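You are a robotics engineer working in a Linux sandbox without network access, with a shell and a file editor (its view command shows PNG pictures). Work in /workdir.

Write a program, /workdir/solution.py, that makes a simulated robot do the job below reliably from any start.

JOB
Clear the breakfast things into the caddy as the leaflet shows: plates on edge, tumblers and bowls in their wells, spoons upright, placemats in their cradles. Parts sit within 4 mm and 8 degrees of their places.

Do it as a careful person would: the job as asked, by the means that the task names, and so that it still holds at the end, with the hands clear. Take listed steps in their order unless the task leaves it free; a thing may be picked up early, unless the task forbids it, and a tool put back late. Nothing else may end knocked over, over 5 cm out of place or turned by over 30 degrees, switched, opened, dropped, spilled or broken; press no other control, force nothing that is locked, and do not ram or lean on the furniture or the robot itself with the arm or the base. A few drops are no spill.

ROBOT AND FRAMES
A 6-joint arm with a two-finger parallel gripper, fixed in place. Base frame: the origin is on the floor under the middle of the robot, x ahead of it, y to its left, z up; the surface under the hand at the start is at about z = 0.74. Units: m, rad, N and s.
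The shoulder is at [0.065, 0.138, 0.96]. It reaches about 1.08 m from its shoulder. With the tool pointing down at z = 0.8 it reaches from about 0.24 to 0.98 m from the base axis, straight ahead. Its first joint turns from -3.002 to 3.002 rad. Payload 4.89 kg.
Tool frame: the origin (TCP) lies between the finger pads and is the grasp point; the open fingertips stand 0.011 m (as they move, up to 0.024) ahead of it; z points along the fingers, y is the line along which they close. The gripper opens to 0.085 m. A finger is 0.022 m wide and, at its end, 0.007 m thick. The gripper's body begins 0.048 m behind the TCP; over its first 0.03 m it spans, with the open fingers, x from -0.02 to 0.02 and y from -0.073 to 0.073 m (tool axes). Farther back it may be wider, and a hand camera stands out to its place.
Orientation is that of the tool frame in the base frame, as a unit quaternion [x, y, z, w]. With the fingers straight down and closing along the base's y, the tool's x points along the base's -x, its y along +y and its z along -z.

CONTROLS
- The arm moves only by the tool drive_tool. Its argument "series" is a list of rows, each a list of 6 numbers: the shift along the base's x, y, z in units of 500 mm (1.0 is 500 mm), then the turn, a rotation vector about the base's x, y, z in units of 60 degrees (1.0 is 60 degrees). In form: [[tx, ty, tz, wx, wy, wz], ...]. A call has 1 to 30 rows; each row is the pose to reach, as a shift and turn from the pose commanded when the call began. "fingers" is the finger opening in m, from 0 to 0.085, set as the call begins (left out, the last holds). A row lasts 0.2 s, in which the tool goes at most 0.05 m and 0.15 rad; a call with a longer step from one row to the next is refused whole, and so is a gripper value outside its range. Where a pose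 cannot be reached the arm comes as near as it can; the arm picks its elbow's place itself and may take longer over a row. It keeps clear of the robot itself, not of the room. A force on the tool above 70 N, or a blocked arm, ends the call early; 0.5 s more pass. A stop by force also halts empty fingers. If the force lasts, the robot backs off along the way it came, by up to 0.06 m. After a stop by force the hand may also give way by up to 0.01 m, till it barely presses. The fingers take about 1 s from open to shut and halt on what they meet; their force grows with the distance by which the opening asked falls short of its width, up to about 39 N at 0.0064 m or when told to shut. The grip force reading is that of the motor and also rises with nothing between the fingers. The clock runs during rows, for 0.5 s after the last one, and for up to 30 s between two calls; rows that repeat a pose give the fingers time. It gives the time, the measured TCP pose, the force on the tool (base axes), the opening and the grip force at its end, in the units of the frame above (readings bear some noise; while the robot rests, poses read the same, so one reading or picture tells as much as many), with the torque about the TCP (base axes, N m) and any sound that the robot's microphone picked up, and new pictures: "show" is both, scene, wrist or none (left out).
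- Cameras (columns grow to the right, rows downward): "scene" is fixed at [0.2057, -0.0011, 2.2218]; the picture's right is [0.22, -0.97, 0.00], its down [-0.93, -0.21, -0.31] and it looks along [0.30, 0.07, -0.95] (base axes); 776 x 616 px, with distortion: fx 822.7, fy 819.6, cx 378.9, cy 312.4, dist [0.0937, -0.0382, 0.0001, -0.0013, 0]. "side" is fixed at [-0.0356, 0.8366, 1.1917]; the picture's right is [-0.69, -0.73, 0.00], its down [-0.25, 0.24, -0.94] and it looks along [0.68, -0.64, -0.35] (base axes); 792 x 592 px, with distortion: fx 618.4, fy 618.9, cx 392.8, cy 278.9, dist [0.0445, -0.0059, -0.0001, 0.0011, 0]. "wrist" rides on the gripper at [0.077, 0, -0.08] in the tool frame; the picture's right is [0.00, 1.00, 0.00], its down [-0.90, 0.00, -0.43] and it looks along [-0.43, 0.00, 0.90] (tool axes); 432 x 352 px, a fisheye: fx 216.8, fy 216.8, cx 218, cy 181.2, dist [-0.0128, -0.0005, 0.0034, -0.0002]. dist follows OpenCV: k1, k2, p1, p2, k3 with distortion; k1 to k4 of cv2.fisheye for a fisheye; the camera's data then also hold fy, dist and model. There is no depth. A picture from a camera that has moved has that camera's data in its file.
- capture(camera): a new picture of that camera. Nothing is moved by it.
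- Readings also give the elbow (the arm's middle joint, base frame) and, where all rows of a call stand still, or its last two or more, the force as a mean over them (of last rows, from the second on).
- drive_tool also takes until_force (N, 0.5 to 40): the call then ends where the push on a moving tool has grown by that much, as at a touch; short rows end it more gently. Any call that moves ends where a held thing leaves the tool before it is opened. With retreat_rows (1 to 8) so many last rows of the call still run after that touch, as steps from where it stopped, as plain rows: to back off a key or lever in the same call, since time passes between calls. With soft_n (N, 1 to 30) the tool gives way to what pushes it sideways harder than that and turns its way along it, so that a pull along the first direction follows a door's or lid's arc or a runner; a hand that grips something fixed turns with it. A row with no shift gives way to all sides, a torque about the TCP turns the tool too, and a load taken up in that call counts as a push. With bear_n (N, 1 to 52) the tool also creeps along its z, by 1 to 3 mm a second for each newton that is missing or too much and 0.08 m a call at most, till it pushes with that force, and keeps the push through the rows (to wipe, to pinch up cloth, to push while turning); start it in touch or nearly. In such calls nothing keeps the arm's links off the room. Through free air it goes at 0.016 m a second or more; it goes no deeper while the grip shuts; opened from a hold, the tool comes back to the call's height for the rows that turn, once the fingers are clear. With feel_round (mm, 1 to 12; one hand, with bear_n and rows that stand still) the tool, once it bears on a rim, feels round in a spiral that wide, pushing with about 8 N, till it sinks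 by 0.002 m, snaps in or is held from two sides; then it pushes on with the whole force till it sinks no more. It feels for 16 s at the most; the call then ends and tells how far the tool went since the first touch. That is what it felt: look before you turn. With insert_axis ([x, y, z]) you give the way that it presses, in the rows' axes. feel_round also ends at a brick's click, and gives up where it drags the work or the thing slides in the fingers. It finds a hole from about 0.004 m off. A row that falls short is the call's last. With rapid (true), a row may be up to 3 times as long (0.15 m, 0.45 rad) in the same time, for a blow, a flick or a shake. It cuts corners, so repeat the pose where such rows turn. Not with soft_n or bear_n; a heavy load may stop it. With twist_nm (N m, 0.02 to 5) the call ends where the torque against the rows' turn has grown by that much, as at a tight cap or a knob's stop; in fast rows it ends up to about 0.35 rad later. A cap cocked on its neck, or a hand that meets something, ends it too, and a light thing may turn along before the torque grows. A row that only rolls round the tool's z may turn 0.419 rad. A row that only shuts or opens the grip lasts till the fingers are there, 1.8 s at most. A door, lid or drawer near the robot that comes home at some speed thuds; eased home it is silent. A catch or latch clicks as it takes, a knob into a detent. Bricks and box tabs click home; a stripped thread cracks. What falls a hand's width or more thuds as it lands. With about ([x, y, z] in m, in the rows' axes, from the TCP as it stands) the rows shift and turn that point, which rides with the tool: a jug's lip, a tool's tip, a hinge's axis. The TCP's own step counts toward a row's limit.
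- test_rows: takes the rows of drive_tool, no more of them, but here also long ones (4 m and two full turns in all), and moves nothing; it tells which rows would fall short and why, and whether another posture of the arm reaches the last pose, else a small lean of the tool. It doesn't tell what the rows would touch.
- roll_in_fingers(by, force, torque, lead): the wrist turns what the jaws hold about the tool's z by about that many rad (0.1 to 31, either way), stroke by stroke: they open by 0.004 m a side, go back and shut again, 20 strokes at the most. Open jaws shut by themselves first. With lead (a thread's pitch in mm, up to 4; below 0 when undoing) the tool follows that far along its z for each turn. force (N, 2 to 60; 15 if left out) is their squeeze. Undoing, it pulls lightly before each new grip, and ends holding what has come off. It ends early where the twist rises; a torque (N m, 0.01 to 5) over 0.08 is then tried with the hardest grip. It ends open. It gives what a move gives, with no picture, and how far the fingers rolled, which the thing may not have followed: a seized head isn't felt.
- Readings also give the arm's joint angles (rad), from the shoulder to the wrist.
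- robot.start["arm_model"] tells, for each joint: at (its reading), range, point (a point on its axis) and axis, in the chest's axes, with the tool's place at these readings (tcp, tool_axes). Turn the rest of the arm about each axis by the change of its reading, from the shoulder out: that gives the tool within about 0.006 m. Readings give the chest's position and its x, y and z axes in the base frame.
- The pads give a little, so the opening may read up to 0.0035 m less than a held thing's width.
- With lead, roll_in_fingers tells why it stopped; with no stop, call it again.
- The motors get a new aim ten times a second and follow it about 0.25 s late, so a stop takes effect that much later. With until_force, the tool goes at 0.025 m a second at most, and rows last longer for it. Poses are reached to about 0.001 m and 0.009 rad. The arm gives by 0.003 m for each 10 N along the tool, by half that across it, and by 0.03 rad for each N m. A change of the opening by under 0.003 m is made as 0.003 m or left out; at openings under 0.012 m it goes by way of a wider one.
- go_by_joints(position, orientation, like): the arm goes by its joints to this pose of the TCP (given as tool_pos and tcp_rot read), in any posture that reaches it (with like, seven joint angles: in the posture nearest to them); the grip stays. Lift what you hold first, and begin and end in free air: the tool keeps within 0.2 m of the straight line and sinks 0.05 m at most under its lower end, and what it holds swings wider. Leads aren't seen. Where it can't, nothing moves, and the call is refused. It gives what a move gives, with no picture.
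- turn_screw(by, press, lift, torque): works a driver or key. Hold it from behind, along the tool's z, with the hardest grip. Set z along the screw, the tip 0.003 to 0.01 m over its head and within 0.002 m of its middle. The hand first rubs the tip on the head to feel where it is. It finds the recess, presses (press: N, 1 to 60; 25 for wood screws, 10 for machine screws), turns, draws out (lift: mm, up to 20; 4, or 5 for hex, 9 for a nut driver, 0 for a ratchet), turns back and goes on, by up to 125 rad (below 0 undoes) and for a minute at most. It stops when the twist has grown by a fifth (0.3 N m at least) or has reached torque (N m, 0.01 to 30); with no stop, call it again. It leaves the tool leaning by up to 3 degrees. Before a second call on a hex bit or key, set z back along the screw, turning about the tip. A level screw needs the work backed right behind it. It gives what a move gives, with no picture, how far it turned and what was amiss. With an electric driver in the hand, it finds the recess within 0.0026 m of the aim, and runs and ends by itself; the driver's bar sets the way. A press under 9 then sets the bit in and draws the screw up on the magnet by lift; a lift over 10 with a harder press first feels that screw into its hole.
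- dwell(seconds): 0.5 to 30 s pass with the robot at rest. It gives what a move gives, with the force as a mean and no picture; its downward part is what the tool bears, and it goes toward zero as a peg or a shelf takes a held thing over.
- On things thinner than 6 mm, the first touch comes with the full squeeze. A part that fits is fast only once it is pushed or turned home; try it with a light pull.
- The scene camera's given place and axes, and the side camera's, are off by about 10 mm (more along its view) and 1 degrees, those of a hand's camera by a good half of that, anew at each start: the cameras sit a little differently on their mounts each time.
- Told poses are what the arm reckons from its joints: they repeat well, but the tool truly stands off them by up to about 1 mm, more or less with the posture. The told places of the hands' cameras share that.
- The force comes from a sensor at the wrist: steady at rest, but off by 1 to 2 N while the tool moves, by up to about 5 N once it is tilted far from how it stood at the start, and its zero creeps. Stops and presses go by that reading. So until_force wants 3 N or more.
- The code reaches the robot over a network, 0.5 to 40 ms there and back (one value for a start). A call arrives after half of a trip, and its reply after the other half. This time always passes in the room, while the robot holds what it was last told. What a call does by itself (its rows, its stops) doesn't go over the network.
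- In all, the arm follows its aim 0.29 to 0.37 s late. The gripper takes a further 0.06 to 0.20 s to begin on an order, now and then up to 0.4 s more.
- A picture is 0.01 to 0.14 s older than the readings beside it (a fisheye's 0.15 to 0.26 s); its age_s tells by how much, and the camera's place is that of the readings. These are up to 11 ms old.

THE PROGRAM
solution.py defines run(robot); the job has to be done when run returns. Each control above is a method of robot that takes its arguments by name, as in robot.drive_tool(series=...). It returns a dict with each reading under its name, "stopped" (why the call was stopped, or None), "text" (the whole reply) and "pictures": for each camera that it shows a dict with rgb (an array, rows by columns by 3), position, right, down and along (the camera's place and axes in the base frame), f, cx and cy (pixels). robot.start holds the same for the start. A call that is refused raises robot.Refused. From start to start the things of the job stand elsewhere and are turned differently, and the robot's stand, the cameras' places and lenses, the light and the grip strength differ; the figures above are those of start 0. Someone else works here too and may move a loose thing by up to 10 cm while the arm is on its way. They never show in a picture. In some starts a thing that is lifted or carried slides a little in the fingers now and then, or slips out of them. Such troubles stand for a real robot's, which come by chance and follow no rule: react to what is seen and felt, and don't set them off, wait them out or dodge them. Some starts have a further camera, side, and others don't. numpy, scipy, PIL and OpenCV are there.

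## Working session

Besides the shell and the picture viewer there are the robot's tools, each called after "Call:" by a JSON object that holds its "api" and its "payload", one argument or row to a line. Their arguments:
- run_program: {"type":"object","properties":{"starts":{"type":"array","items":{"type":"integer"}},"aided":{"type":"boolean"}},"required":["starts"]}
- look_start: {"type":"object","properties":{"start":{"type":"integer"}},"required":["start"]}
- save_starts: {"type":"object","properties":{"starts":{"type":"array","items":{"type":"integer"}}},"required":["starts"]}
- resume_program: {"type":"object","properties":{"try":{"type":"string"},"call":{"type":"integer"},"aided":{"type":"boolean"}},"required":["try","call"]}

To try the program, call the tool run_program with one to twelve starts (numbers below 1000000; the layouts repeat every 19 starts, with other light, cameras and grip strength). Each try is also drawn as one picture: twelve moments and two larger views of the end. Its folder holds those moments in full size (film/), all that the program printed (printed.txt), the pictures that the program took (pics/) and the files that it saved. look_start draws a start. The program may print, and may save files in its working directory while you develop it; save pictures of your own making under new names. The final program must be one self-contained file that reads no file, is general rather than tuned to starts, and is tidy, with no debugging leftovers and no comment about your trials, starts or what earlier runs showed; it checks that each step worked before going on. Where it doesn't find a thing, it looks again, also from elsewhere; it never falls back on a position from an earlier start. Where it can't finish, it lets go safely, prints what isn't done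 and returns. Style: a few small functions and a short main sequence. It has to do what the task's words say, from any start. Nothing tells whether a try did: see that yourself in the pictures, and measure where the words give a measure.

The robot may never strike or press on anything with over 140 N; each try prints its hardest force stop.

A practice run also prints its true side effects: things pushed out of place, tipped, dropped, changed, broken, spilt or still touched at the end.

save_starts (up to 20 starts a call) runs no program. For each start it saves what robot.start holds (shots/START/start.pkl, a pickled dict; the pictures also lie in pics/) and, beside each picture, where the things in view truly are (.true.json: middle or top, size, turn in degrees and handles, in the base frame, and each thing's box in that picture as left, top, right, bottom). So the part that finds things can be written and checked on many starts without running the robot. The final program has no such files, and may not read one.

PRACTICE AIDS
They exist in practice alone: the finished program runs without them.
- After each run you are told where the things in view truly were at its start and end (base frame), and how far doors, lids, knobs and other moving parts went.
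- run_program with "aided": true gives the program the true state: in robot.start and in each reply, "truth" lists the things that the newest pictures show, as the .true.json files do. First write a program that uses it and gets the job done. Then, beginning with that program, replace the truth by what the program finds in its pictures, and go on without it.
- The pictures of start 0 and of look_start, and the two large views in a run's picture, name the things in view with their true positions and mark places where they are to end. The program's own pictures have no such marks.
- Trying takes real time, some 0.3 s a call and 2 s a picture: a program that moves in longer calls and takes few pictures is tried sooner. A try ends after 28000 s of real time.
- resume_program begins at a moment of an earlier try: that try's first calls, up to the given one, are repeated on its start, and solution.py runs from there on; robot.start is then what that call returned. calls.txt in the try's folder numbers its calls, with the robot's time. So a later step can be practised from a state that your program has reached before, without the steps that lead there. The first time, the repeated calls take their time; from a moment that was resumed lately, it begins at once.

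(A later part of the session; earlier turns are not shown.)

View /workdir/v/a.png

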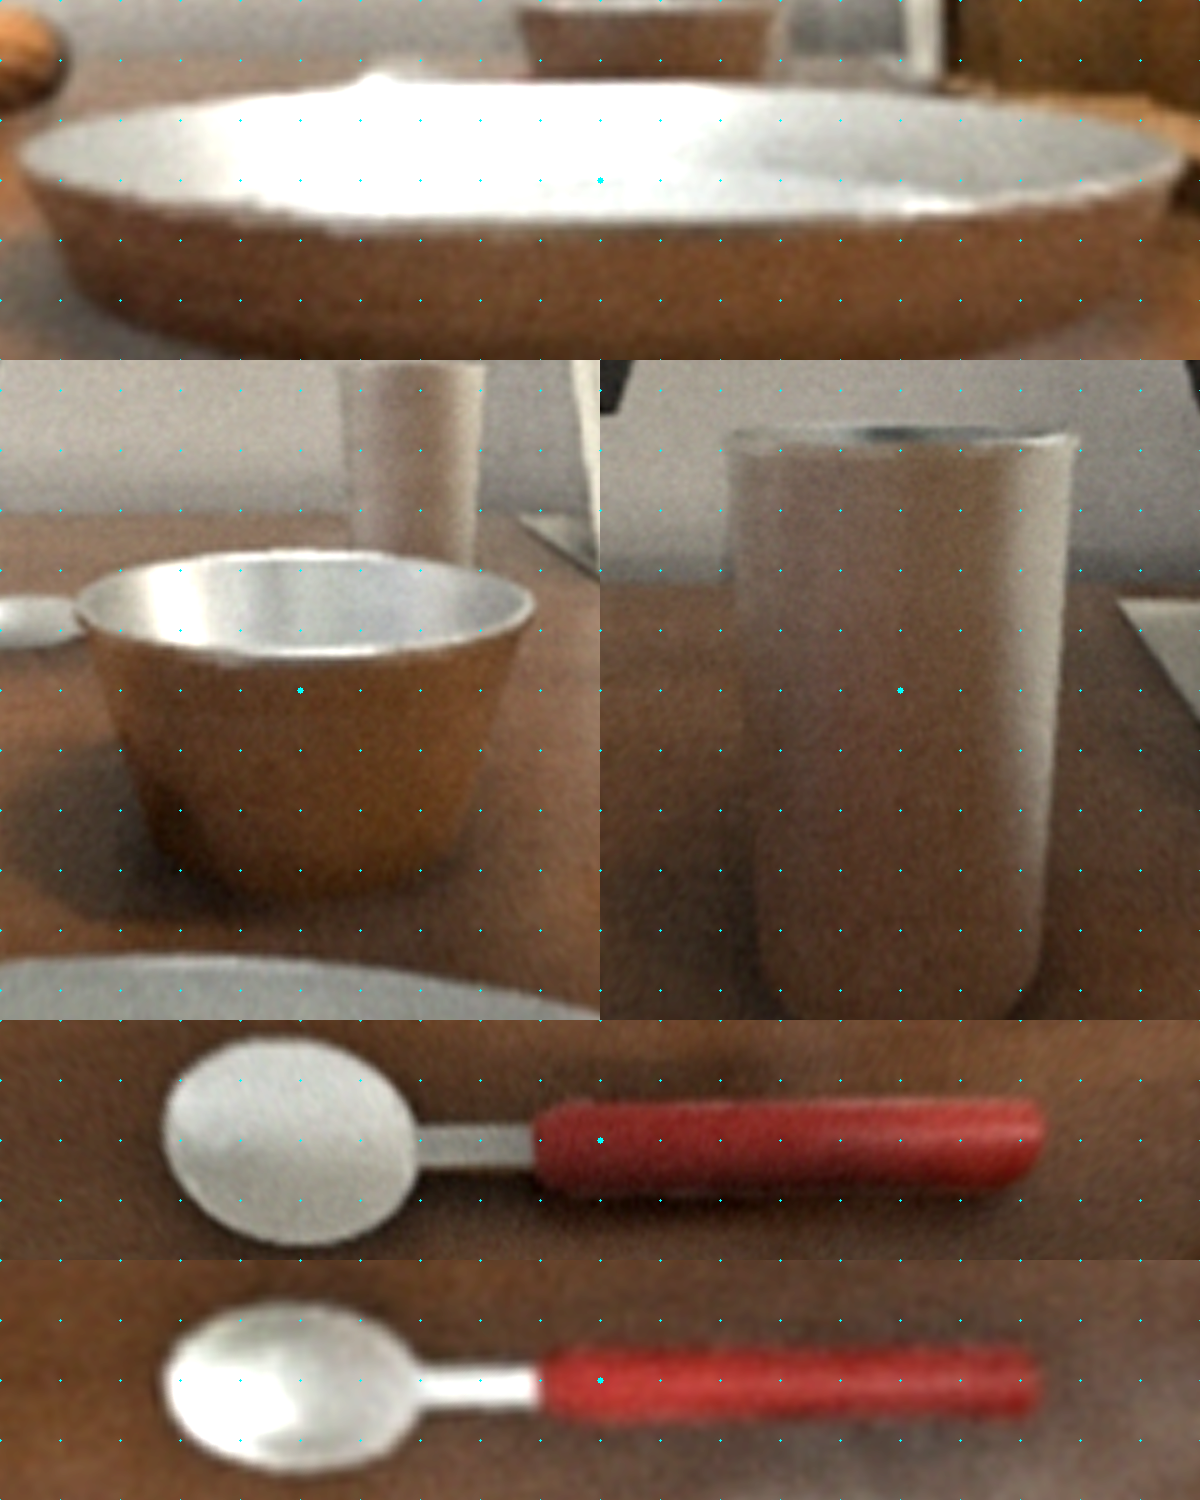

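View /workdir/v/b.png

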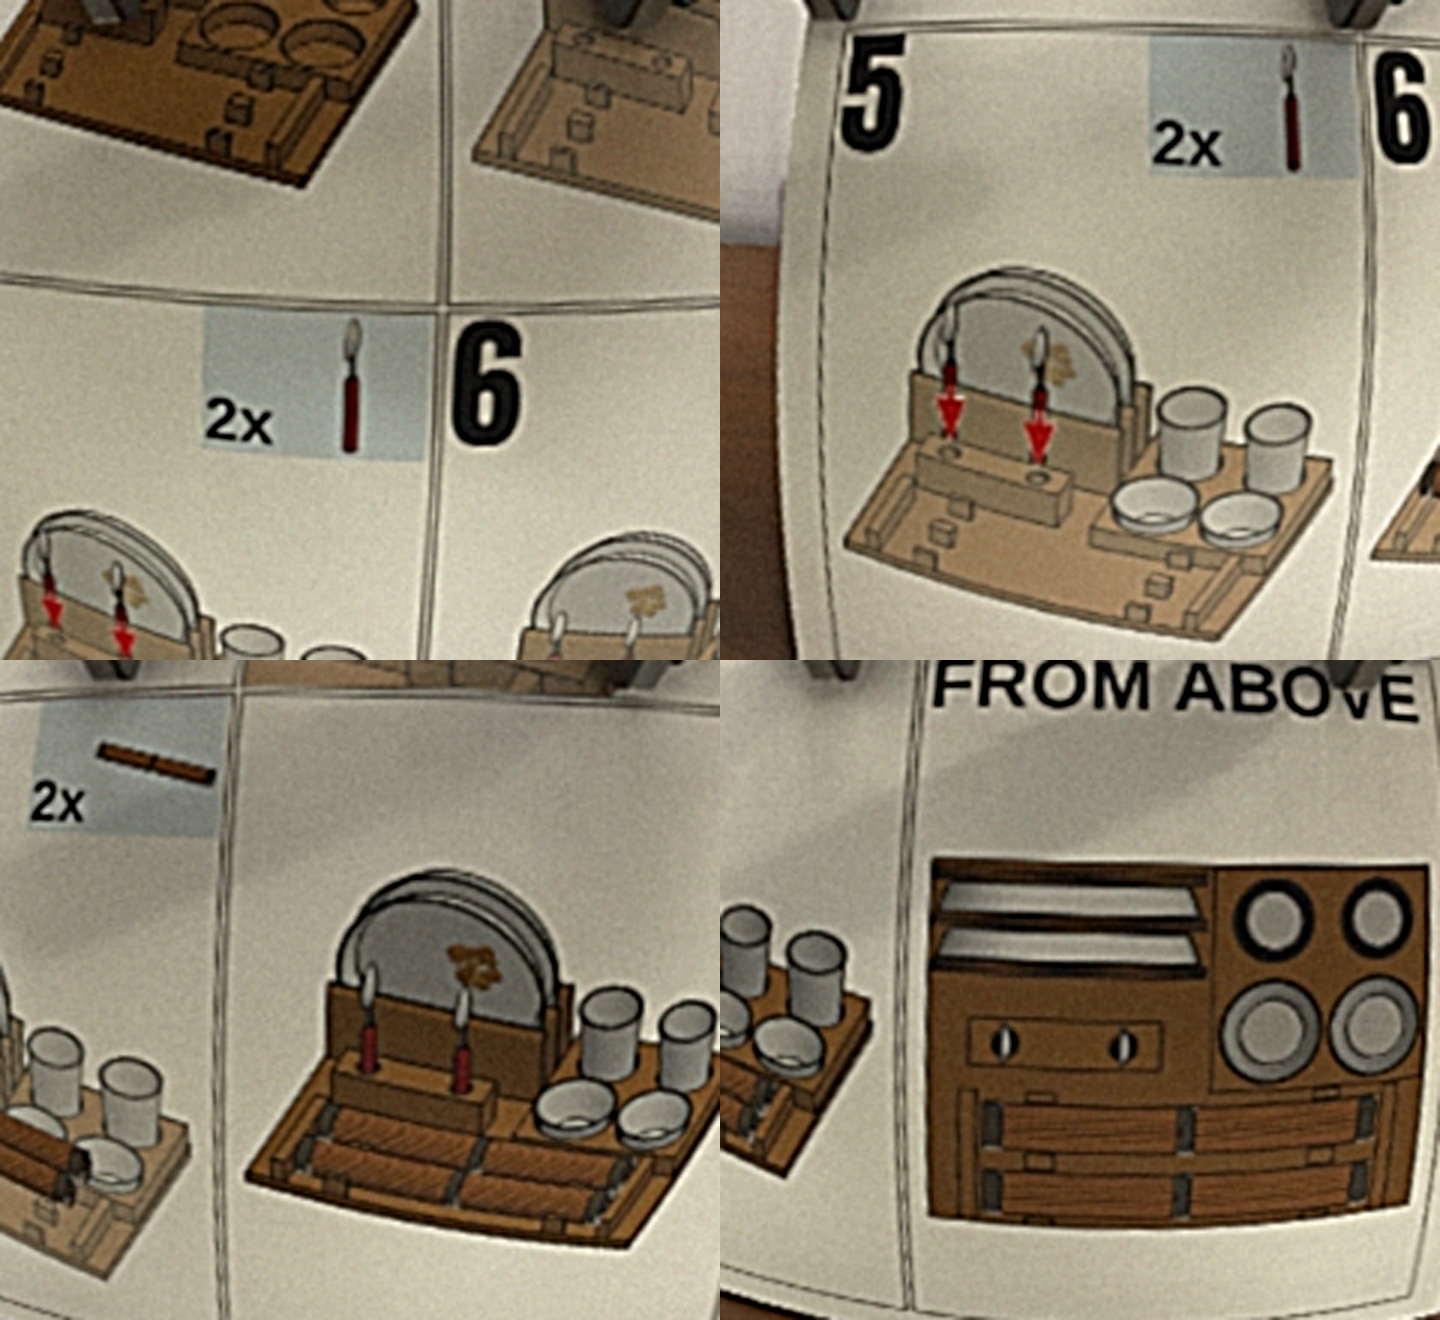

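```bash
cd /workdir; cat > dev/m4.py <<'E'
import sys; sys.path.insert(0,'dev')
from fitm import *
L=[l for l in pickle.load(open('runs/003_start14/log.pkl','rb')) if l['tag']=='grip']
def pin(pic,P):
    Rc=np.column_stack([pic['right'],pic['down'],pic['along']]); q=(P-pic['position'])@Rc
    xy=q[...,:2]/q[...,2:]; r2=(xy**2).sum(-1,keepdims=True); k=pic['dist']
    return xy*(1+k[0]*r2+k[1]*r2**2)*[pic['f'],pic['fy']]+[pic['cx'],pic['cy']]
out=[]
for l in L:
    if l['cam']!='side': continue
    v=l['p']-l['pic']['position']; ax=1 if abs(v@l['R'][:,0])>abs(v@l['R'][:,1]) else 0
    print(l['width'],ax,(v@l['R']).round(2))
    k=2; U,V=np.meshgrid(np.arange(240*k)/k-120,np.arange(300*k)/k-250)
    P=l['p']+(U[...,None]*l['R'][:,ax]+V[...,None]*l['R'][:,2])/1000
    uv=pin(l['pic'],P).astype(np.float32)
    im=(255*(cv2.remap(l['pic']['rgb'][:,:,::-1],uv[...,0],uv[...,1],cv2.INTER_CUBIC)/255)**.6).astype(np.uint8)
    for a in range(-120,120,20):
        for b in range(-240,50,20): cv2.circle(im,((a+120)*k,(b+250)*k),1 if a or b else 3,(0,0,255),-1)
    out.append(im)
w=np.hstack([cv2.resize(l['pic']['rgb'][:,:,::-1],(480,391)) for l in L if l['cam']=='wrist']+[np.zeros((391,480,3),np.uint8)])
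cv2.imwrite('v/a.png',np.vstack([np.hstack(out),w]))
E
python3 dev/m4.py
```

```text
0.0853 0 [ 0.27 -0.44  0.21]
0.04 0 [ 0.27 -0.44  0.21]
0.0 0 [ 0.27 -0.44  0.21]
0.0 1 [-0.44 -0.27  0.21]
```

View /workdir/v/a.png

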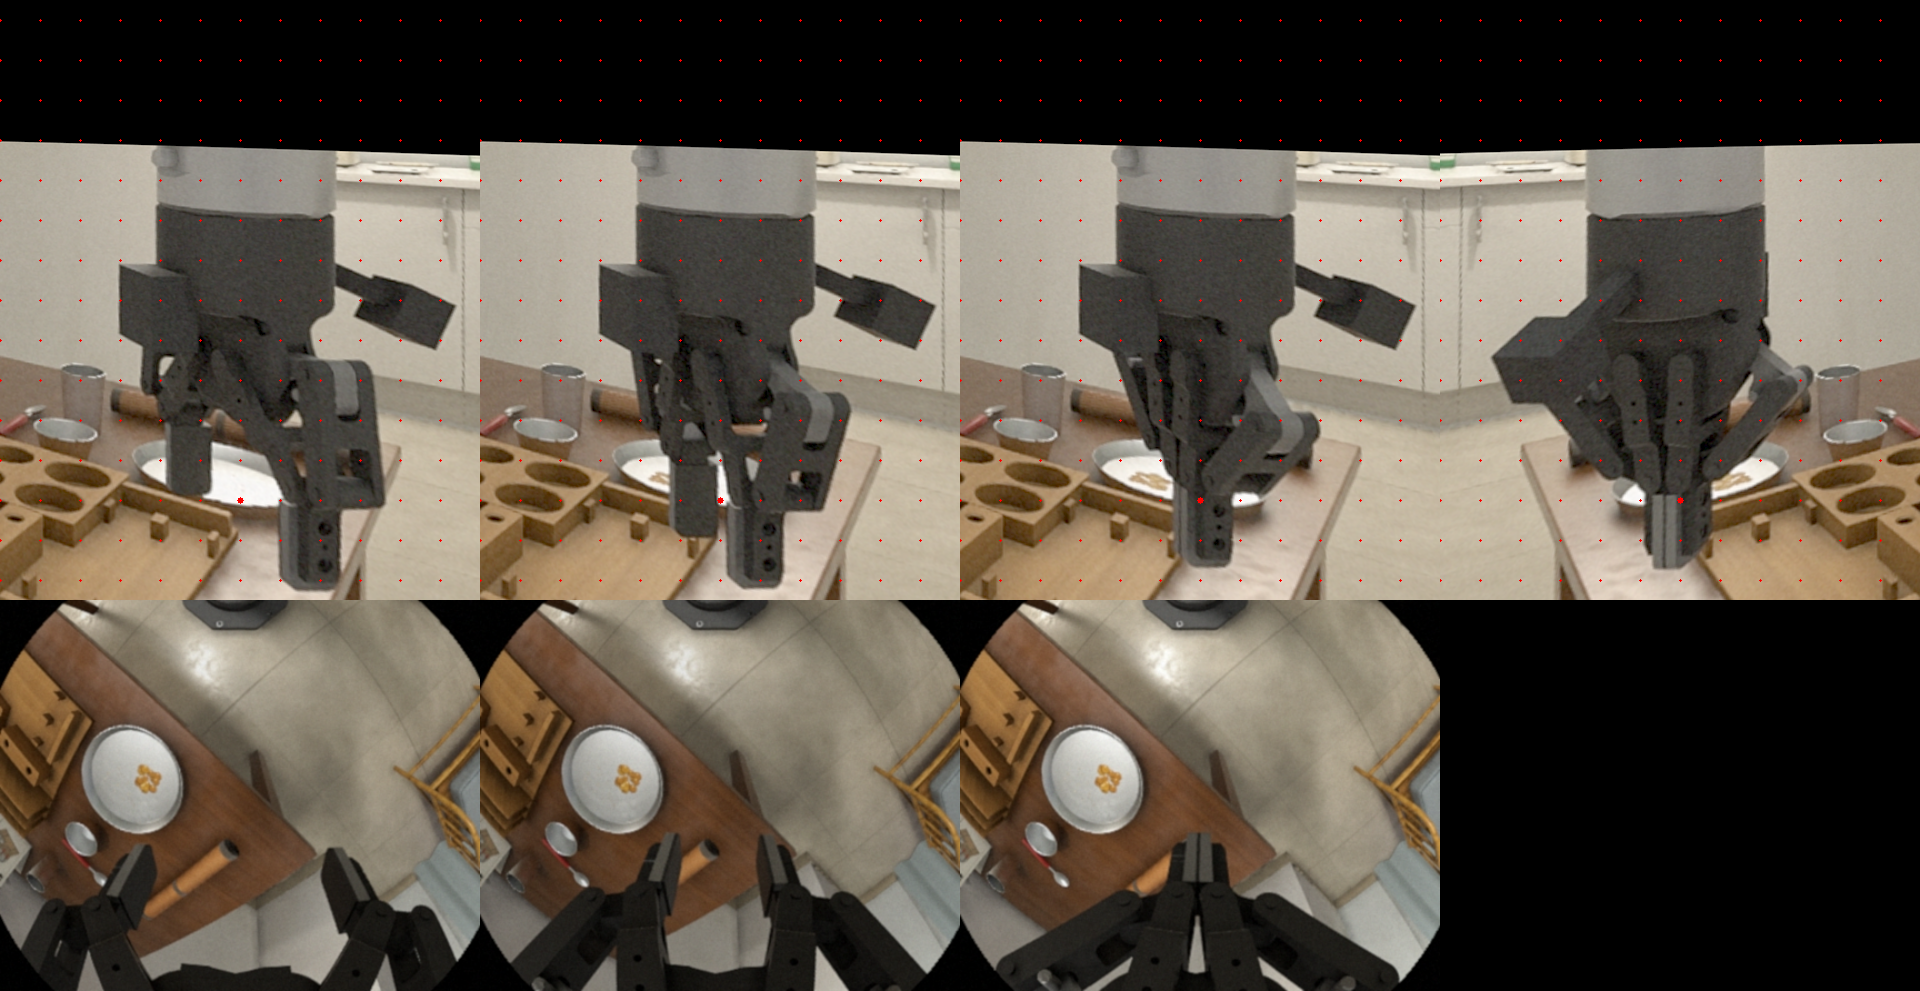

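```bash
cd /workdir; cat > dev/p0_geom.py <<'E'
import cv2
import numpy as np
from scipy.optimize import least_squares
from scipy.spatial.transform import Rotation

TABLE = 0.74
X, Y, Z = np.eye(3)
DEG = np.pi / 180


# ---------------------------------------------------------------- poses (4 x 4 matrices)

def shift(x=0.0, y=0.0, z=0.0):
    pose = np.eye(4)
    pose[:3, 3] = x, y, z
    return pose


def turn(vector):
    pose = np.eye(4)
    pose[:3, :3] = Rotation.from_rotvec(vector).as_matrix()
    return pose


def apply(pose, points):
    return np.asarray(points) @ pose[:3, :3].T + pose[:3, 3]


def rotvec(pose):
    return Rotation.from_matrix(pose[:3, :3]).as_rotvec()


def nudge(pose, six):
    """The pose, shifted and turned in its own axes."""
    return pose @ shift(*six[:3]) @ turn(six[3:6])


def unit(vectors):
    return vectors / (np.linalg.norm(vectors, axis=-1, keepdims=True) + 1e-12)


inv, norm = np.linalg.inv, np.linalg.norm
DOWN = turn(Y * np.pi)


E
cat > dev/p1_kin.py <<'E'
# ---------------------------------------------------------------- the arm's build

SHOULDER = np.array([0.06, 0.0, 0.96])
UPPER_ARM, FOREARM, SIDE_STEP, WRIST_LINK, TOOL_LENGTH = 0.4246, 0.392, 0.134, 0.1, 0.242


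def posture(tool):
    """For a tool pose: the angles (base, pitch, bend, roll) that orient it, the places of the
    arm's last housings, and how much reach is to spare (below zero: out of reach)."""
    wrist = tool[:3, 3] - TOOL_LENGTH * tool[:3, 2]
    x, y, _ = wrist - SHOULDER
    base = np.arctan2(y, x) - np.arcsin(SIDE_STEP / max(np.hypot(x, y), SIDE_STEP))
    local = turn(-Z * base) @ tool @ DOWN
    pitch, bend, roll = Rotation.from_matrix(local[:3, :3]).as_euler("YXZ")
    side = turn(Z * base)[:3, 1]
    link = (turn(Z * base) @ turn(Y * pitch))[:3, 0]
    forearm_end = wrist - WRIST_LINK * link - SIDE_STEP * side
    stretch = norm(forearm_end - SHOULDER)
    spare = min(UPPER_ARM + FOREARM - 0.012 - stretch, stretch - 0.25,
                0.3 * (2.95 - abs(roll)), 0.3 * (1.36 - abs(bend)), 0.3 * (1.75 - abs(pitch)))
    housings = [wrist, wrist - WRIST_LINK * link, forearm_end]
    return np.array([base, pitch, bend, roll]), housings, spare


def oriented(angles):
    base, pitch, bend, roll = angles
    return turn(Z * base) @ turn(Y * pitch) @ turn(X * bend) @ turn(Z * roll) @ DOWN


E
cat > dev/t1.py <<'E'
exec(open('dev/p0_geom.py').read()); exec(open('dev/p1_kin.py').read())
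import pickle
for s in (0,2,9):
    d=pickle.load(open(f'shots/{s}/start.pkl','rb')); T=shift(*d['tool_pos'])@turn(Rotation.from_quat(d['tcp_rot']).as_rotvec())
    print(posture(T),d['joint angles'],np.array(d['arm_model']['point'])[4]+[0,0,.96])
T=shift(0.9382, 0.1671, 0.9071)@turn(Rotation.from_quat([0.036, 0.95, -0.011, 0.31]).as_rotvec()); a=posture(T)[0];print(a,[0.059, 0.862+1.222-2.709, 1.648-1.571, 0.11], np.abs(oriented(a)-T)[:3,:3].max())
for x in (.96,.97,.98): print(posture(shift(x,0,.8)@DOWN)[2])
E
python3 dev/t1.py
cat > dev/e3.py <<'E'
import pickle
def run(robot):
    st=dict(r=robot.start); log=[]
    def here(): return shift(*st['r']['tool_pos'])@turn(Rotation.from_quat(st['r']['tcp_rot']).as_rotvec())
    def go(T):
        A=here(); a,b=posture(A)[0],posture(T)[0]
        n=int(max(norm(T[:3,3]-A[:3,3])/.04,np.abs(a-b).sum()/.13))+1
        P=[shift(*(A[:3,3]+(T[:3,3]-A[:3,3])*t))@oriented(a+(b-a)*t) for t in np.arange(1,n+1)/n]+[T]
        for i in range(0,len(P),20):
            A=here()
            st['r']=robot.drive_tool(series=[list(np.r_[(p[:3,3]-A[:3,3])/.5,rotvec(p@inv(A))/(60*DEG)]) for p in P[i:i+20]])
        e=norm(here()[:3,3]-T[:3,3])
        if e>.002: print('short',e,posture(T)[2])
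    def snap(tag):
        r=robot.capture(camera='wrist'); log.append(dict(tag=tag,pic=r['pictures']['wrist'],tool=here(),width=st['r']['width']))
    for az,r in ((-38,.5),(4,.5),(46,.5),(40,.81),(4,.81),(-32,.81)):
        go(turn(Z*az*DEG)@shift(r,0,1.1)@DOWN); snap('survey')
    c=[t for t in robot.start['truth'] if 'caddy' in t['name']][0]['centre']
    az=np.arctan2(c[1],c[0])
    for yaw,tilt,dist in ((-90,0,.27),(0,30,.25),(0,-15,.25),(80,0,.27),(150,0,.27)):
        R=turn(Z*(az+yaw*DEG))@turn(-Y*tilt*DEG)@DOWN
        T=shift(c[0],c[1],.77)@R@shift(*(np.array([.55,0,-.835])*dist-[.077,0,-.08]))
        go(T); snap('caddy')
    pickle.dump(dict(log=log,truth=robot.start['truth']),open('log.pkl','wb'))
E
cat dev/p0_geom.py dev/p1_kin.py dev/e3.py > solution.py
```

```text
(array([-3.85151665e-02, -2.42861287e-16,  0.00000000e+00,  3.85151665e-02]), [array([0.5816, 0.114 , 1.3066]), array([0.48167416, 0.11785056, 1.3066    ]), array([ 0.47651441, -0.01605006,  1.3066    ])], np.float64(0.26249907376506965)) [-0.038, 0.077, 0.0, 1.691, 1.768, 1.571, -0.037] [ 0.4771 -0.0088  1.3067]
(array([-0.84554077,  0.00132665, -0.00149666,  0.84553978]), [array([ 0.423084  , -0.2076    ,  1.31779952]), array([ 0.35675139, -0.13276707,  1.31793218]), array([ 0.25647518, -0.22165285,  1.31793218])], np.float64(0.21459436938227938)) [-0.845, -0.216, 0.0, 1.934, 1.716, 1.573, -0.845] [ 0.2619 -0.217   1.3179]
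(array([-0.89303606,  0.00436906,  0.00095461,  0.89103815]), [array([ 0.48958303, -0.31996848,  1.24819758]), array([ 0.42687864, -0.24207131,  1.24863448]), array([ 0.32249544, -0.326096  ,  1.24863448])], np.float64(0.2584804035997945)) [-0.894, 0.117, 0.0, 1.801, 1.915, 1.571, -0.89] [ 0.3277 -0.3214  1.2487]
[ 0.0588118  -0.62662508 -0.07779604 -0.10934899] [0.059, -0.625, 0.07699999999999996, 0.11] 2.220446049250313e-16
0.010386998188744112
0.00032890098484339436
-0.009728067628289372
```

Call:
{"api": "run_program", "payload": {
  "starts": [0,1,2,3,4,5,6,7,8,9],
  "aided": true
}}

```text
start 0: the program ran to its end; ended at 39 s after 24 calls; force stops 0; side effects: none; picture: runs/004_start0/film.png
truly, at the start (base frame, m): clearing caddy middle [0.636, 0.168, 0.784], turned 175.0 degrees; breakfast plate middle [0.582, 0.428, 0.75], turned -86.0 degrees; steel curry bowl middle [0.924, 0.411, 0.759], turned 92.0 degrees; steel tumbler middle [0.727, 0.485, 0.782], turned -95.0 degrees; breakfast spoon middle [0.838, 0.447, 0.746], turned 76.0 degrees; rolled placemat middle [0.709, 0.597, 0.757], turned -6.0 degrees; breakfast plate middle [0.551, -0.155, 0.75], turned -119.0 degrees; steel curry bowl middle [0.734, -0.141, 0.759], turned -106.0 degrees; steel tumbler middle [0.816, -0.04, 0.782], turned -40.0 degrees; breakfast spoon middle [0.836, -0.219, 0.746], turned -101.0 degrees; rolled placemat middle [0.628, -0.357, 0.757], turned 10.0 degrees
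truly, at the end (base frame, m): clearing caddy middle [0.636, 0.168, 0.784], turned 175.0 degrees; breakfast plate middle [0.582, 0.428, 0.75], turned -86.0 degrees; steel curry bowl middle [0.924, 0.411, 0.759], turned 92.0 degrees; steel tumbler middle [0.727, 0.485, 0.782], turned -95.0 degrees; breakfast spoon middle [0.838, 0.447, 0.746], turned 76.0 degrees; rolled placemat middle [0.709, 0.597, 0.757], turned -6.0 degrees; breakfast plate middle [0.551, -0.155, 0.75], turned -119.0 degrees; steel curry bowl middle [0.734, -0.141, 0.759], turned -106.0 degrees; steel tumbler middle [0.816, -0.04, 0.782], turned -40.0 degrees; breakfast spoon middle [0.836, -0.219, 0.746], turned -101.0 degrees; rolled placemat middle [0.628, -0.357, 0.757], turned 10.0 degrees; leaflet middle [0.998, 0.002, 0.873], turned -85.0 degrees

start 1: the program ran to its end; ended at 38 s after 23 calls; force stops 0; side effects: none; picture: runs/004_start1/film.png
truly, at the start (base frame, m): clearing caddy middle [0.641, 0.028, 0.784], turned -90.0 degrees; breakfast plate middle [0.561, 0.326, 0.75], turned -89.0 degrees; steel curry bowl middle [0.725, 0.28, 0.759], turned -84.0 degrees; steel tumbler middle [0.572, 0.569, 0.782], turned -26.0 degrees; breakfast spoon middle [0.945, 0.208, 0.746], turned 71.0 degrees; rolled placemat middle [0.615, 0.47, 0.757], turned 0.0 degrees; breakfast plate middle [0.575, -0.285, 0.75], turned -20.0 degrees; steel curry bowl middle [0.735, -0.235, 0.759], turned -90.0 degrees; steel tumbler middle [0.749, -0.356, 0.782], turned -95.0 degrees; breakfast spoon middle [0.815, -0.296, 0.746], turned -94.0 degrees; rolled placemat middle [0.739, -0.453, 0.757], turned -7.0 degrees
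truly, at the end (base frame, m): clearing caddy middle [0.641, 0.028, 0.784], turned -90.0 degrees; breakfast plate middle [0.561, 0.326, 0.75], turned -89.0 degrees; steel curry bowl middle [0.725, 0.28, 0.759], turned -84.0 degrees; steel tumbler middle [0.572, 0.569, 0.782], turned -26.0 degrees; breakfast spoon middle [0.945, 0.208, 0.746], turned 71.0 degrees; rolled placemat middle [0.615, 0.47, 0.757], turned 0.0 degrees; breakfast plate middle [0.575, -0.285, 0.75], turned -20.0 degrees; steel curry bowl middle [0.735, -0.235, 0.759], turned -90.0 degrees; steel tumbler middle [0.749, -0.356, 0.782], turned -95.0 degrees; breakfast spoon middle [0.815, -0.296, 0.746], turned -94.0 degrees; rolled placemat middle [0.739, -0.453, 0.757], turned -7.0 degrees; leaflet middle [0.979, -0.137, 0.873], turned -86.0 degrees

start 2: the program ran to its end; ended at 37 s after 23 calls; force stops 0; side effects: none; picture: runs/004_start2/film.png
truly, at the start (base frame, m): clearing caddy middle [0.635, 0.035, 0.784], turned -89.0 degrees; breakfast plate middle [0.572, 0.329, 0.75], turned -90.0 degrees; steel curry bowl middle [0.914, 0.113, 0.759], turned 147.0 degrees; steel tumbler middle [0.877, 0.294, 0.782], turned -168.0 degrees; breakfast spoon middle [0.753, 0.343, 0.746], turned 112.0 degrees; rolled placemat middle [0.73, 0.512, 0.757], turned 6.0 degrees; breakfast plate middle [0.575, -0.285, 0.75], turned -20.0 degrees; steel curry bowl middle [0.735, -0.235, 0.759], turned -90.0 degrees; steel tumbler middle [0.744, -0.356, 0.782], turned -87.0 degrees; breakfast spoon middle [0.821, -0.201, 0.746], turned -75.0 degrees; rolled placemat middle [0.653, -0.433, 0.757], turned 0.0 degrees
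truly, at the end (base frame, m): clearing caddy middle [0.635, 0.035, 0.784], turned -89.0 degrees; breakfast plate middle [0.572, 0.329, 0.75], turned -90.0 degrees; steel curry bowl middle [0.914, 0.113, 0.759], turned 147.0 degrees; steel tumbler middle [0.877, 0.294, 0.782], turned -168.0 degrees; breakfast spoon middle [0.753, 0.343, 0.746], turned 112.0 degrees; rolled placemat middle [0.73, 0.512, 0.757], turned 6.0 degrees; breakfast plate middle [0.575, -0.285, 0.75], turned -20.0 degrees; steel curry bowl middle [0.735, -0.235, 0.759], turned -90.0 degrees; steel tumbler middle [0.744, -0.356, 0.782], turned -87.0 degrees; breakfast spoon middle [0.821, -0.201, 0.746], turned -75.0 degrees; rolled placemat middle [0.653, -0.433, 0.757], turned 0.0 degrees; leaflet middle [1.003, -0.209, 0.873], turned -95.0 degrees

start 3: the program ran to its end; ended at 40 s after 23 calls; force stops 0; side effects: none; picture: runs/004_start3/film.png
truly, at the start (base frame, m): clearing caddy middle [0.723, 0.024, 0.784], turned -91.0 degrees; breakfast plate middle [0.657, 0.325, 0.75], turned -83.0 degrees; steel curry bowl middle [0.825, 0.315, 0.759], turned -34.0 degrees; steel tumbler middle [0.916, 0.191, 0.782], turned -162.0 degrees; breakfast spoon middle [1.023, 0.259, 0.746], turned 105.0 degrees; rolled placemat middle [0.805, 0.513, 0.757], turned -6.0 degrees; breakfast plate middle [0.675, -0.285, 0.75], turned -20.0 degrees; steel curry bowl middle [0.839, -0.214, 0.759], turned -86.0 degrees; steel tumbler middle [0.841, -0.371, 0.782], turned -104.0 degrees; breakfast spoon middle [0.933, -0.259, 0.746], turned -110.0 degrees; rolled placemat middle [0.755, -0.482, 0.757], turned 14.0 degrees
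truly, at the end (base frame, m): clearing caddy middle [0.723, 0.024, 0.784], turned -91.0 degrees; breakfast plate middle [0.657, 0.325, 0.75], turned -83.0 degrees; steel curry bowl middle [0.825, 0.315, 0.759], turned -34.0 degrees; steel tumbler middle [0.916, 0.191, 0.782], turned -162.0 degrees; breakfast spoon middle [1.023, 0.259, 0.746], turned 105.0 degrees; rolled placemat middle [0.805, 0.513, 0.757], turned -6.0 degrees; breakfast plate middle [0.675, -0.285, 0.75], turned -20.0 degrees; steel curry bowl middle [0.839, -0.214, 0.759], turned -86.0 degrees; steel tumbler middle [0.841, -0.371, 0.782], turned -104.0 degrees; breakfast spoon middle [0.933, -0.259, 0.746], turned -110.0 degrees; rolled placemat middle [0.755, -0.482, 0.757], turned 14.0 degrees; leaflet middle [1.103, -0.152, 0.873], turned -85.0 degrees

start 4: the program ran to its end; ended at 40 s after 24 calls; force stops 0; side effects: none; picture: runs/004_start4/film.png
truly, at the start (base frame, m): clearing caddy middle [0.71, 0.182, 0.784], turned -90.0 degrees; breakfast plate middle [0.636, 0.469, 0.75], turned -89.0 degrees; steel curry bowl middle [0.95, 0.258, 0.759], turned 8.0 degrees; steel tumbler middle [0.607, 0.711, 0.782], turned 129.0 degrees; breakfast spoon middle [0.955, 0.448, 0.746], turned 71.0 degrees; rolled placemat middle [0.648, 0.622, 0.757], turned 1.0 degrees; breakfast plate middle [0.625, -0.135, 0.75], turned -20.0 degrees; steel curry bowl middle [0.795, -0.088, 0.759], turned -88.0 degrees; steel tumbler middle [0.784, -0.199, 0.782], turned -95.0 degrees; breakfast spoon middle [0.881, -0.133, 0.746], turned -92.0 degrees; rolled placemat middle [0.708, -0.312, 0.757], turned 4.0 degrees
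truly, at the end (base frame, m): clearing caddy middle [0.71, 0.182, 0.784], turned -90.0 degrees; breakfast plate middle [0.636, 0.469, 0.75], turned -89.0 degrees; steel curry bowl middle [0.95, 0.258, 0.759], turned 8.0 degrees; steel tumbler middle [0.607, 0.711, 0.782], turned 129.0 degrees; breakfast spoon middle [0.955, 0.448, 0.746], turned 71.0 degrees; rolled placemat middle [0.648, 0.622, 0.757], turned 1.0 degrees; breakfast plate middle [0.625, -0.135, 0.75], turned -20.0 degrees; steel curry bowl middle [0.795, -0.088, 0.759], turned -88.0 degrees; steel tumbler middle [0.784, -0.199, 0.782], turned -95.0 degrees; breakfast spoon middle [0.881, -0.133, 0.746], turned -92.0 degrees; rolled placemat middle [0.708, -0.312, 0.757], turned 4.0 degrees; leaflet middle [1.057, -0.067, 0.873], turned -86.0 degrees

start 5: the program ran to its end; ended at 42 s after 24 calls; force stops 0; side effects: none; picture: runs/004_start5/film.png
truly, at the start (base frame, m): clearing caddy middle [0.608, 0.12, 0.784], turned -90.0 degrees; breakfast plate middle [0.491, 0.422, 0.75], turned -7.0 degrees; steel curry bowl middle [0.852, 0.259, 0.759], turned 87.0 degrees; steel tumbler middle [0.692, 0.423, 0.782], turned -82.0 degrees; breakfast spoon middle [0.788, 0.44, 0.746], turned 119.0 degrees; rolled placemat middle [0.548, 0.598, 0.757], turned 3.0 degrees; breakfast plate middle [0.525, -0.185, 0.75], turned -20.0 degrees; steel curry bowl middle [0.692, -0.142, 0.759], turned -94.0 degrees; steel tumbler middle [0.692, -0.24, 0.782], turned -69.0 degrees; breakfast spoon middle [0.774, -0.204, 0.746], turned -95.0 degrees; rolled placemat middle [0.575, -0.349, 0.757], turned -1.0 degrees
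truly, at the end (base frame, m): clearing caddy middle [0.608, 0.12, 0.784], turned -90.0 degrees; breakfast plate middle [0.491, 0.422, 0.75], turned -7.0 degrees; steel curry bowl middle [0.852, 0.259, 0.759], turned 87.0 degrees; steel tumbler middle [0.692, 0.423, 0.782], turned -82.0 degrees; breakfast spoon middle [0.788, 0.44, 0.746], turned 119.0 degrees; rolled placemat middle [0.548, 0.598, 0.757], turned 3.0 degrees; breakfast plate middle [0.525, -0.185, 0.75], turned -20.0 degrees; steel curry bowl middle [0.692, -0.142, 0.759], turned -94.0 degrees; steel tumbler middle [0.692, -0.24, 0.782], turned -69.0 degrees; breakfast spoon middle [0.774, -0.204, 0.746], turned -95.0 degrees; rolled placemat middle [0.575, -0.349, 0.757], turned -1.0 degrees; leaflet middle [0.931, -0.026, 0.873], turned -86.0 degrees

start 6: the program ran to its end; ended at 37 s after 23 calls; force stops 0; side effects: none; picture: runs/004_start6/film.png
truly, at the start (base frame, m): clearing caddy middle [0.7, -0.016, 0.784], turned -89.0 degrees; breakfast plate middle [0.597, 0.28, 0.75], turned -2.0 degrees; steel curry bowl middle [0.749, 0.226, 0.759], turned -102.0 degrees; steel tumbler middle [1.008, 0.216, 0.782], turned -84.0 degrees; breakfast spoon middle [0.884, 0.285, 0.746], turned 82.0 degrees; rolled placemat middle [0.715, 0.446, 0.757], turned 3.0 degrees; breakfast plate middle [0.625, -0.335, 0.75], turned -20.0 degrees; steel curry bowl middle [0.899, -0.052, 0.759], turned 80.0 degrees; steel tumbler middle [0.793, -0.363, 0.782], turned -100.0 degrees; breakfast spoon middle [0.869, -0.308, 0.746], turned -95.0 degrees; rolled placemat middle [0.662, -0.514, 0.757], turned -4.0 degrees
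truly, at the end (base frame, m): clearing caddy middle [0.7, -0.016, 0.784], turned -89.0 degrees; breakfast plate middle [0.597, 0.28, 0.75], turned -2.0 degrees; steel curry bowl middle [0.749, 0.226, 0.759], turned -102.0 degrees; steel tumbler middle [1.008, 0.216, 0.782], turned -84.0 degrees; breakfast spoon middle [0.884, 0.285, 0.746], turned 82.0 degrees; rolled placemat middle [0.715, 0.446, 0.757], turned 3.0 degrees; breakfast plate middle [0.625, -0.335, 0.75], turned -20.0 degrees; steel curry bowl middle [0.899, -0.052, 0.759], turned 80.0 degrees; steel tumbler middle [0.793, -0.363, 0.782], turned -100.0 degrees; breakfast spoon middle [0.869, -0.308, 0.746], turned -95.0 degrees; rolled placemat middle [0.662, -0.514, 0.757], turned -4.0 degrees; leaflet middle [1.054, -0.19, 0.873], turned -90.0 degrees

start 7: the program ran to its end; ended at 39 s after 24 calls; force stops 0; side effects: none; picture: runs/004_start7/film.png
truly, at the start (base frame, m): clearing caddy middle [0.575, 0.179, 0.784], turned -93.0 degrees; breakfast plate middle [0.525, 0.475, 0.75], turned -90.0 degrees; steel curry bowl middle [0.678, 0.515, 0.759], turned 5.0 degrees; steel tumbler middle [0.849, 0.289, 0.782], turned -167.0 degrees; breakfast spoon middle [0.753, 0.395, 0.746], turned 89.0 degrees; rolled placemat middle [0.566, 0.618, 0.757], turned 3.0 degrees; breakfast plate middle [0.525, -0.135, 0.75], turned -20.0 degrees; steel curry bowl middle [0.688, -0.073, 0.759], turned -90.0 degrees; steel tumbler middle [0.689, -0.181, 0.782], turned -96.0 degrees; breakfast spoon middle [0.76, -0.065, 0.746], turned -91.0 degrees; rolled placemat middle [0.648, -0.334, 0.757], turned -9.0 degrees
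truly, at the end (base frame, m): clearing caddy middle [0.575, 0.179, 0.784], turned -93.0 degrees; breakfast plate middle [0.525, 0.475, 0.75], turned -90.0 degrees; steel curry bowl middle [0.678, 0.515, 0.759], turned 5.0 degrees; steel tumbler middle [0.849, 0.289, 0.782], turned -167.0 degrees; breakfast spoon middle [0.753, 0.395, 0.746], turned 89.0 degrees; rolled placemat middle [0.566, 0.618, 0.757], turned 3.0 degrees; breakfast plate middle [0.525, -0.135, 0.75], turned -20.0 degrees; steel curry bowl middle [0.688, -0.073, 0.759], turned -90.0 degrees; steel tumbler middle [0.689, -0.181, 0.782], turned -96.0 degrees; breakfast spoon middle [0.76, -0.065, 0.746], turned -91.0 degrees; rolled placemat middle [0.648, -0.334, 0.757], turned -9.0 degrees; leaflet middle [0.941, -0.077, 0.873], turned -99.0 degrees

start 8: the program ran to its end; ended at 39 s after 23 calls; force stops 0; side effects: none; picture: runs/004_start8/film.png
truly, at the start (base frame, m): clearing caddy middle [0.559, -0.029, 0.784], turned 15.0 degrees; breakfast plate middle [0.453, 0.27, 0.75], turned -95.0 degrees; steel curry bowl middle [0.609, 0.277, 0.759], turned -80.0 degrees; steel tumbler middle [0.85, 0.142, 0.782], turned 164.0 degrees; breakfast spoon middle [0.733, 0.297, 0.746], turned 71.0 degrees; rolled placemat middle [0.596, 0.412, 0.757], turned 1.0 degrees; breakfast plate middle [0.475, -0.335, 0.75], turned -20.0 degrees; steel curry bowl middle [0.642, -0.3, 0.759], turned -92.0 degrees; steel tumbler middle [0.498, -0.584, 0.782], turned 147.0 degrees; breakfast spoon middle [0.73, -0.325, 0.746], turned -80.0 degrees; rolled placemat middle [0.515, -0.486, 0.757], turned 1.0 degrees; leaflet middle [0.891, -0.156, 0.873], turned -93.0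 degrees
truly, at the end (base frame, m): clearing caddy middle [0.559, -0.029, 0.784], turned 15.0 degrees; breakfast plate middle [0.453, 0.27, 0.75], turned -95.0 degrees; steel curry bowl middle [0.609, 0.277, 0.759], turned -80.0 degrees; steel tumbler middle [0.85, 0.142, 0.782], turned 164.0 degrees; breakfast spoon middle [0.733, 0.297, 0.746], turned 71.0 degrees; rolled placemat middle [0.596, 0.412, 0.757], turned 1.0 degrees; breakfast plate middle [0.475, -0.335, 0.75], turned -20.0 degrees; steel curry bowl middle [0.642, -0.3, 0.759], turned -92.0 degrees; steel tumbler middle [0.498, -0.584, 0.782], turned 147.0 degrees; breakfast spoon middle [0.73, -0.325, 0.746], turned -80.0 degrees; rolled placemat middle [0.515, -0.486, 0.757], turned 1.0 degrees; leaflet middle [0.891, -0.156, 0.873], turned -93.0 degrees

start 9: the program ran to its end; ended at 38 s after 23 calls; force stops 0; side effects: none; picture: runs/004_start9/film.png
truly, at the start (base frame, m): clearing caddy middle [0.52, -0.022, 0.784], turned -87.0 degrees; breakfast plate middle [0.457, 0.274, 0.75], turned -90.0 degrees; steel curry bowl middle [0.608, 0.231, 0.759], turned -92.0 degrees; steel tumbler middle [0.458, 0.515, 0.782], turned -30.0 degrees; breakfast spoon middle [0.782, 0.23, 0.746], turned 105.0 degrees; rolled placemat middle [0.562, 0.406, 0.757], turned 1.0 degrees; breakfast plate middle [0.442, -0.337, 0.75], turned 173.0 degrees; steel curry bowl middle [0.634, -0.298, 0.759], turned -89.0 degrees; steel tumbler middle [0.521, -0.569, 0.782], turned -9.0 degrees; breakfast spoon middle [0.715, -0.343, 0.746], turned -82.0 degrees; rolled placemat middle [0.533, -0.49, 0.757], turned -2.0 degrees; leaflet middle [0.862, -0.247, 0.873], turned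 -91.0 degrees
truly, at the end (base frame, m): clearing caddy middle [0.52, -0.022, 0.784], turned -87.0 degrees; breakfast plate middle [0.457, 0.274, 0.75], turned -90.0 degrees; steel curry bowl middle [0.608, 0.231, 0.759], turned -92.0 degrees; steel tumbler middle [0.458, 0.515, 0.782], turned -30.0 degrees; breakfast spoon middle [0.782, 0.23, 0.746], turned 105.0 degrees; rolled placemat middle [0.562, 0.406, 0.757], turned 1.0 degrees; breakfast plate middle [0.442, -0.337, 0.75], turned 173.0 degrees; steel curry bowl middle [0.634, -0.298, 0.759], turned -89.0 degrees; steel tumbler middle [0.521, -0.569, 0.782], turned -9.0 degrees; breakfast spoon middle [0.715, -0.343, 0.746], turned -82.0 degrees; rolled placemat middle [0.533, -0.49, 0.757], turned -2.0 degrees; leaflet middle [0.862, -0.247, 0.873], turned -91.0 degrees
short 0.021465380681825203 -0.14473455182186218
```

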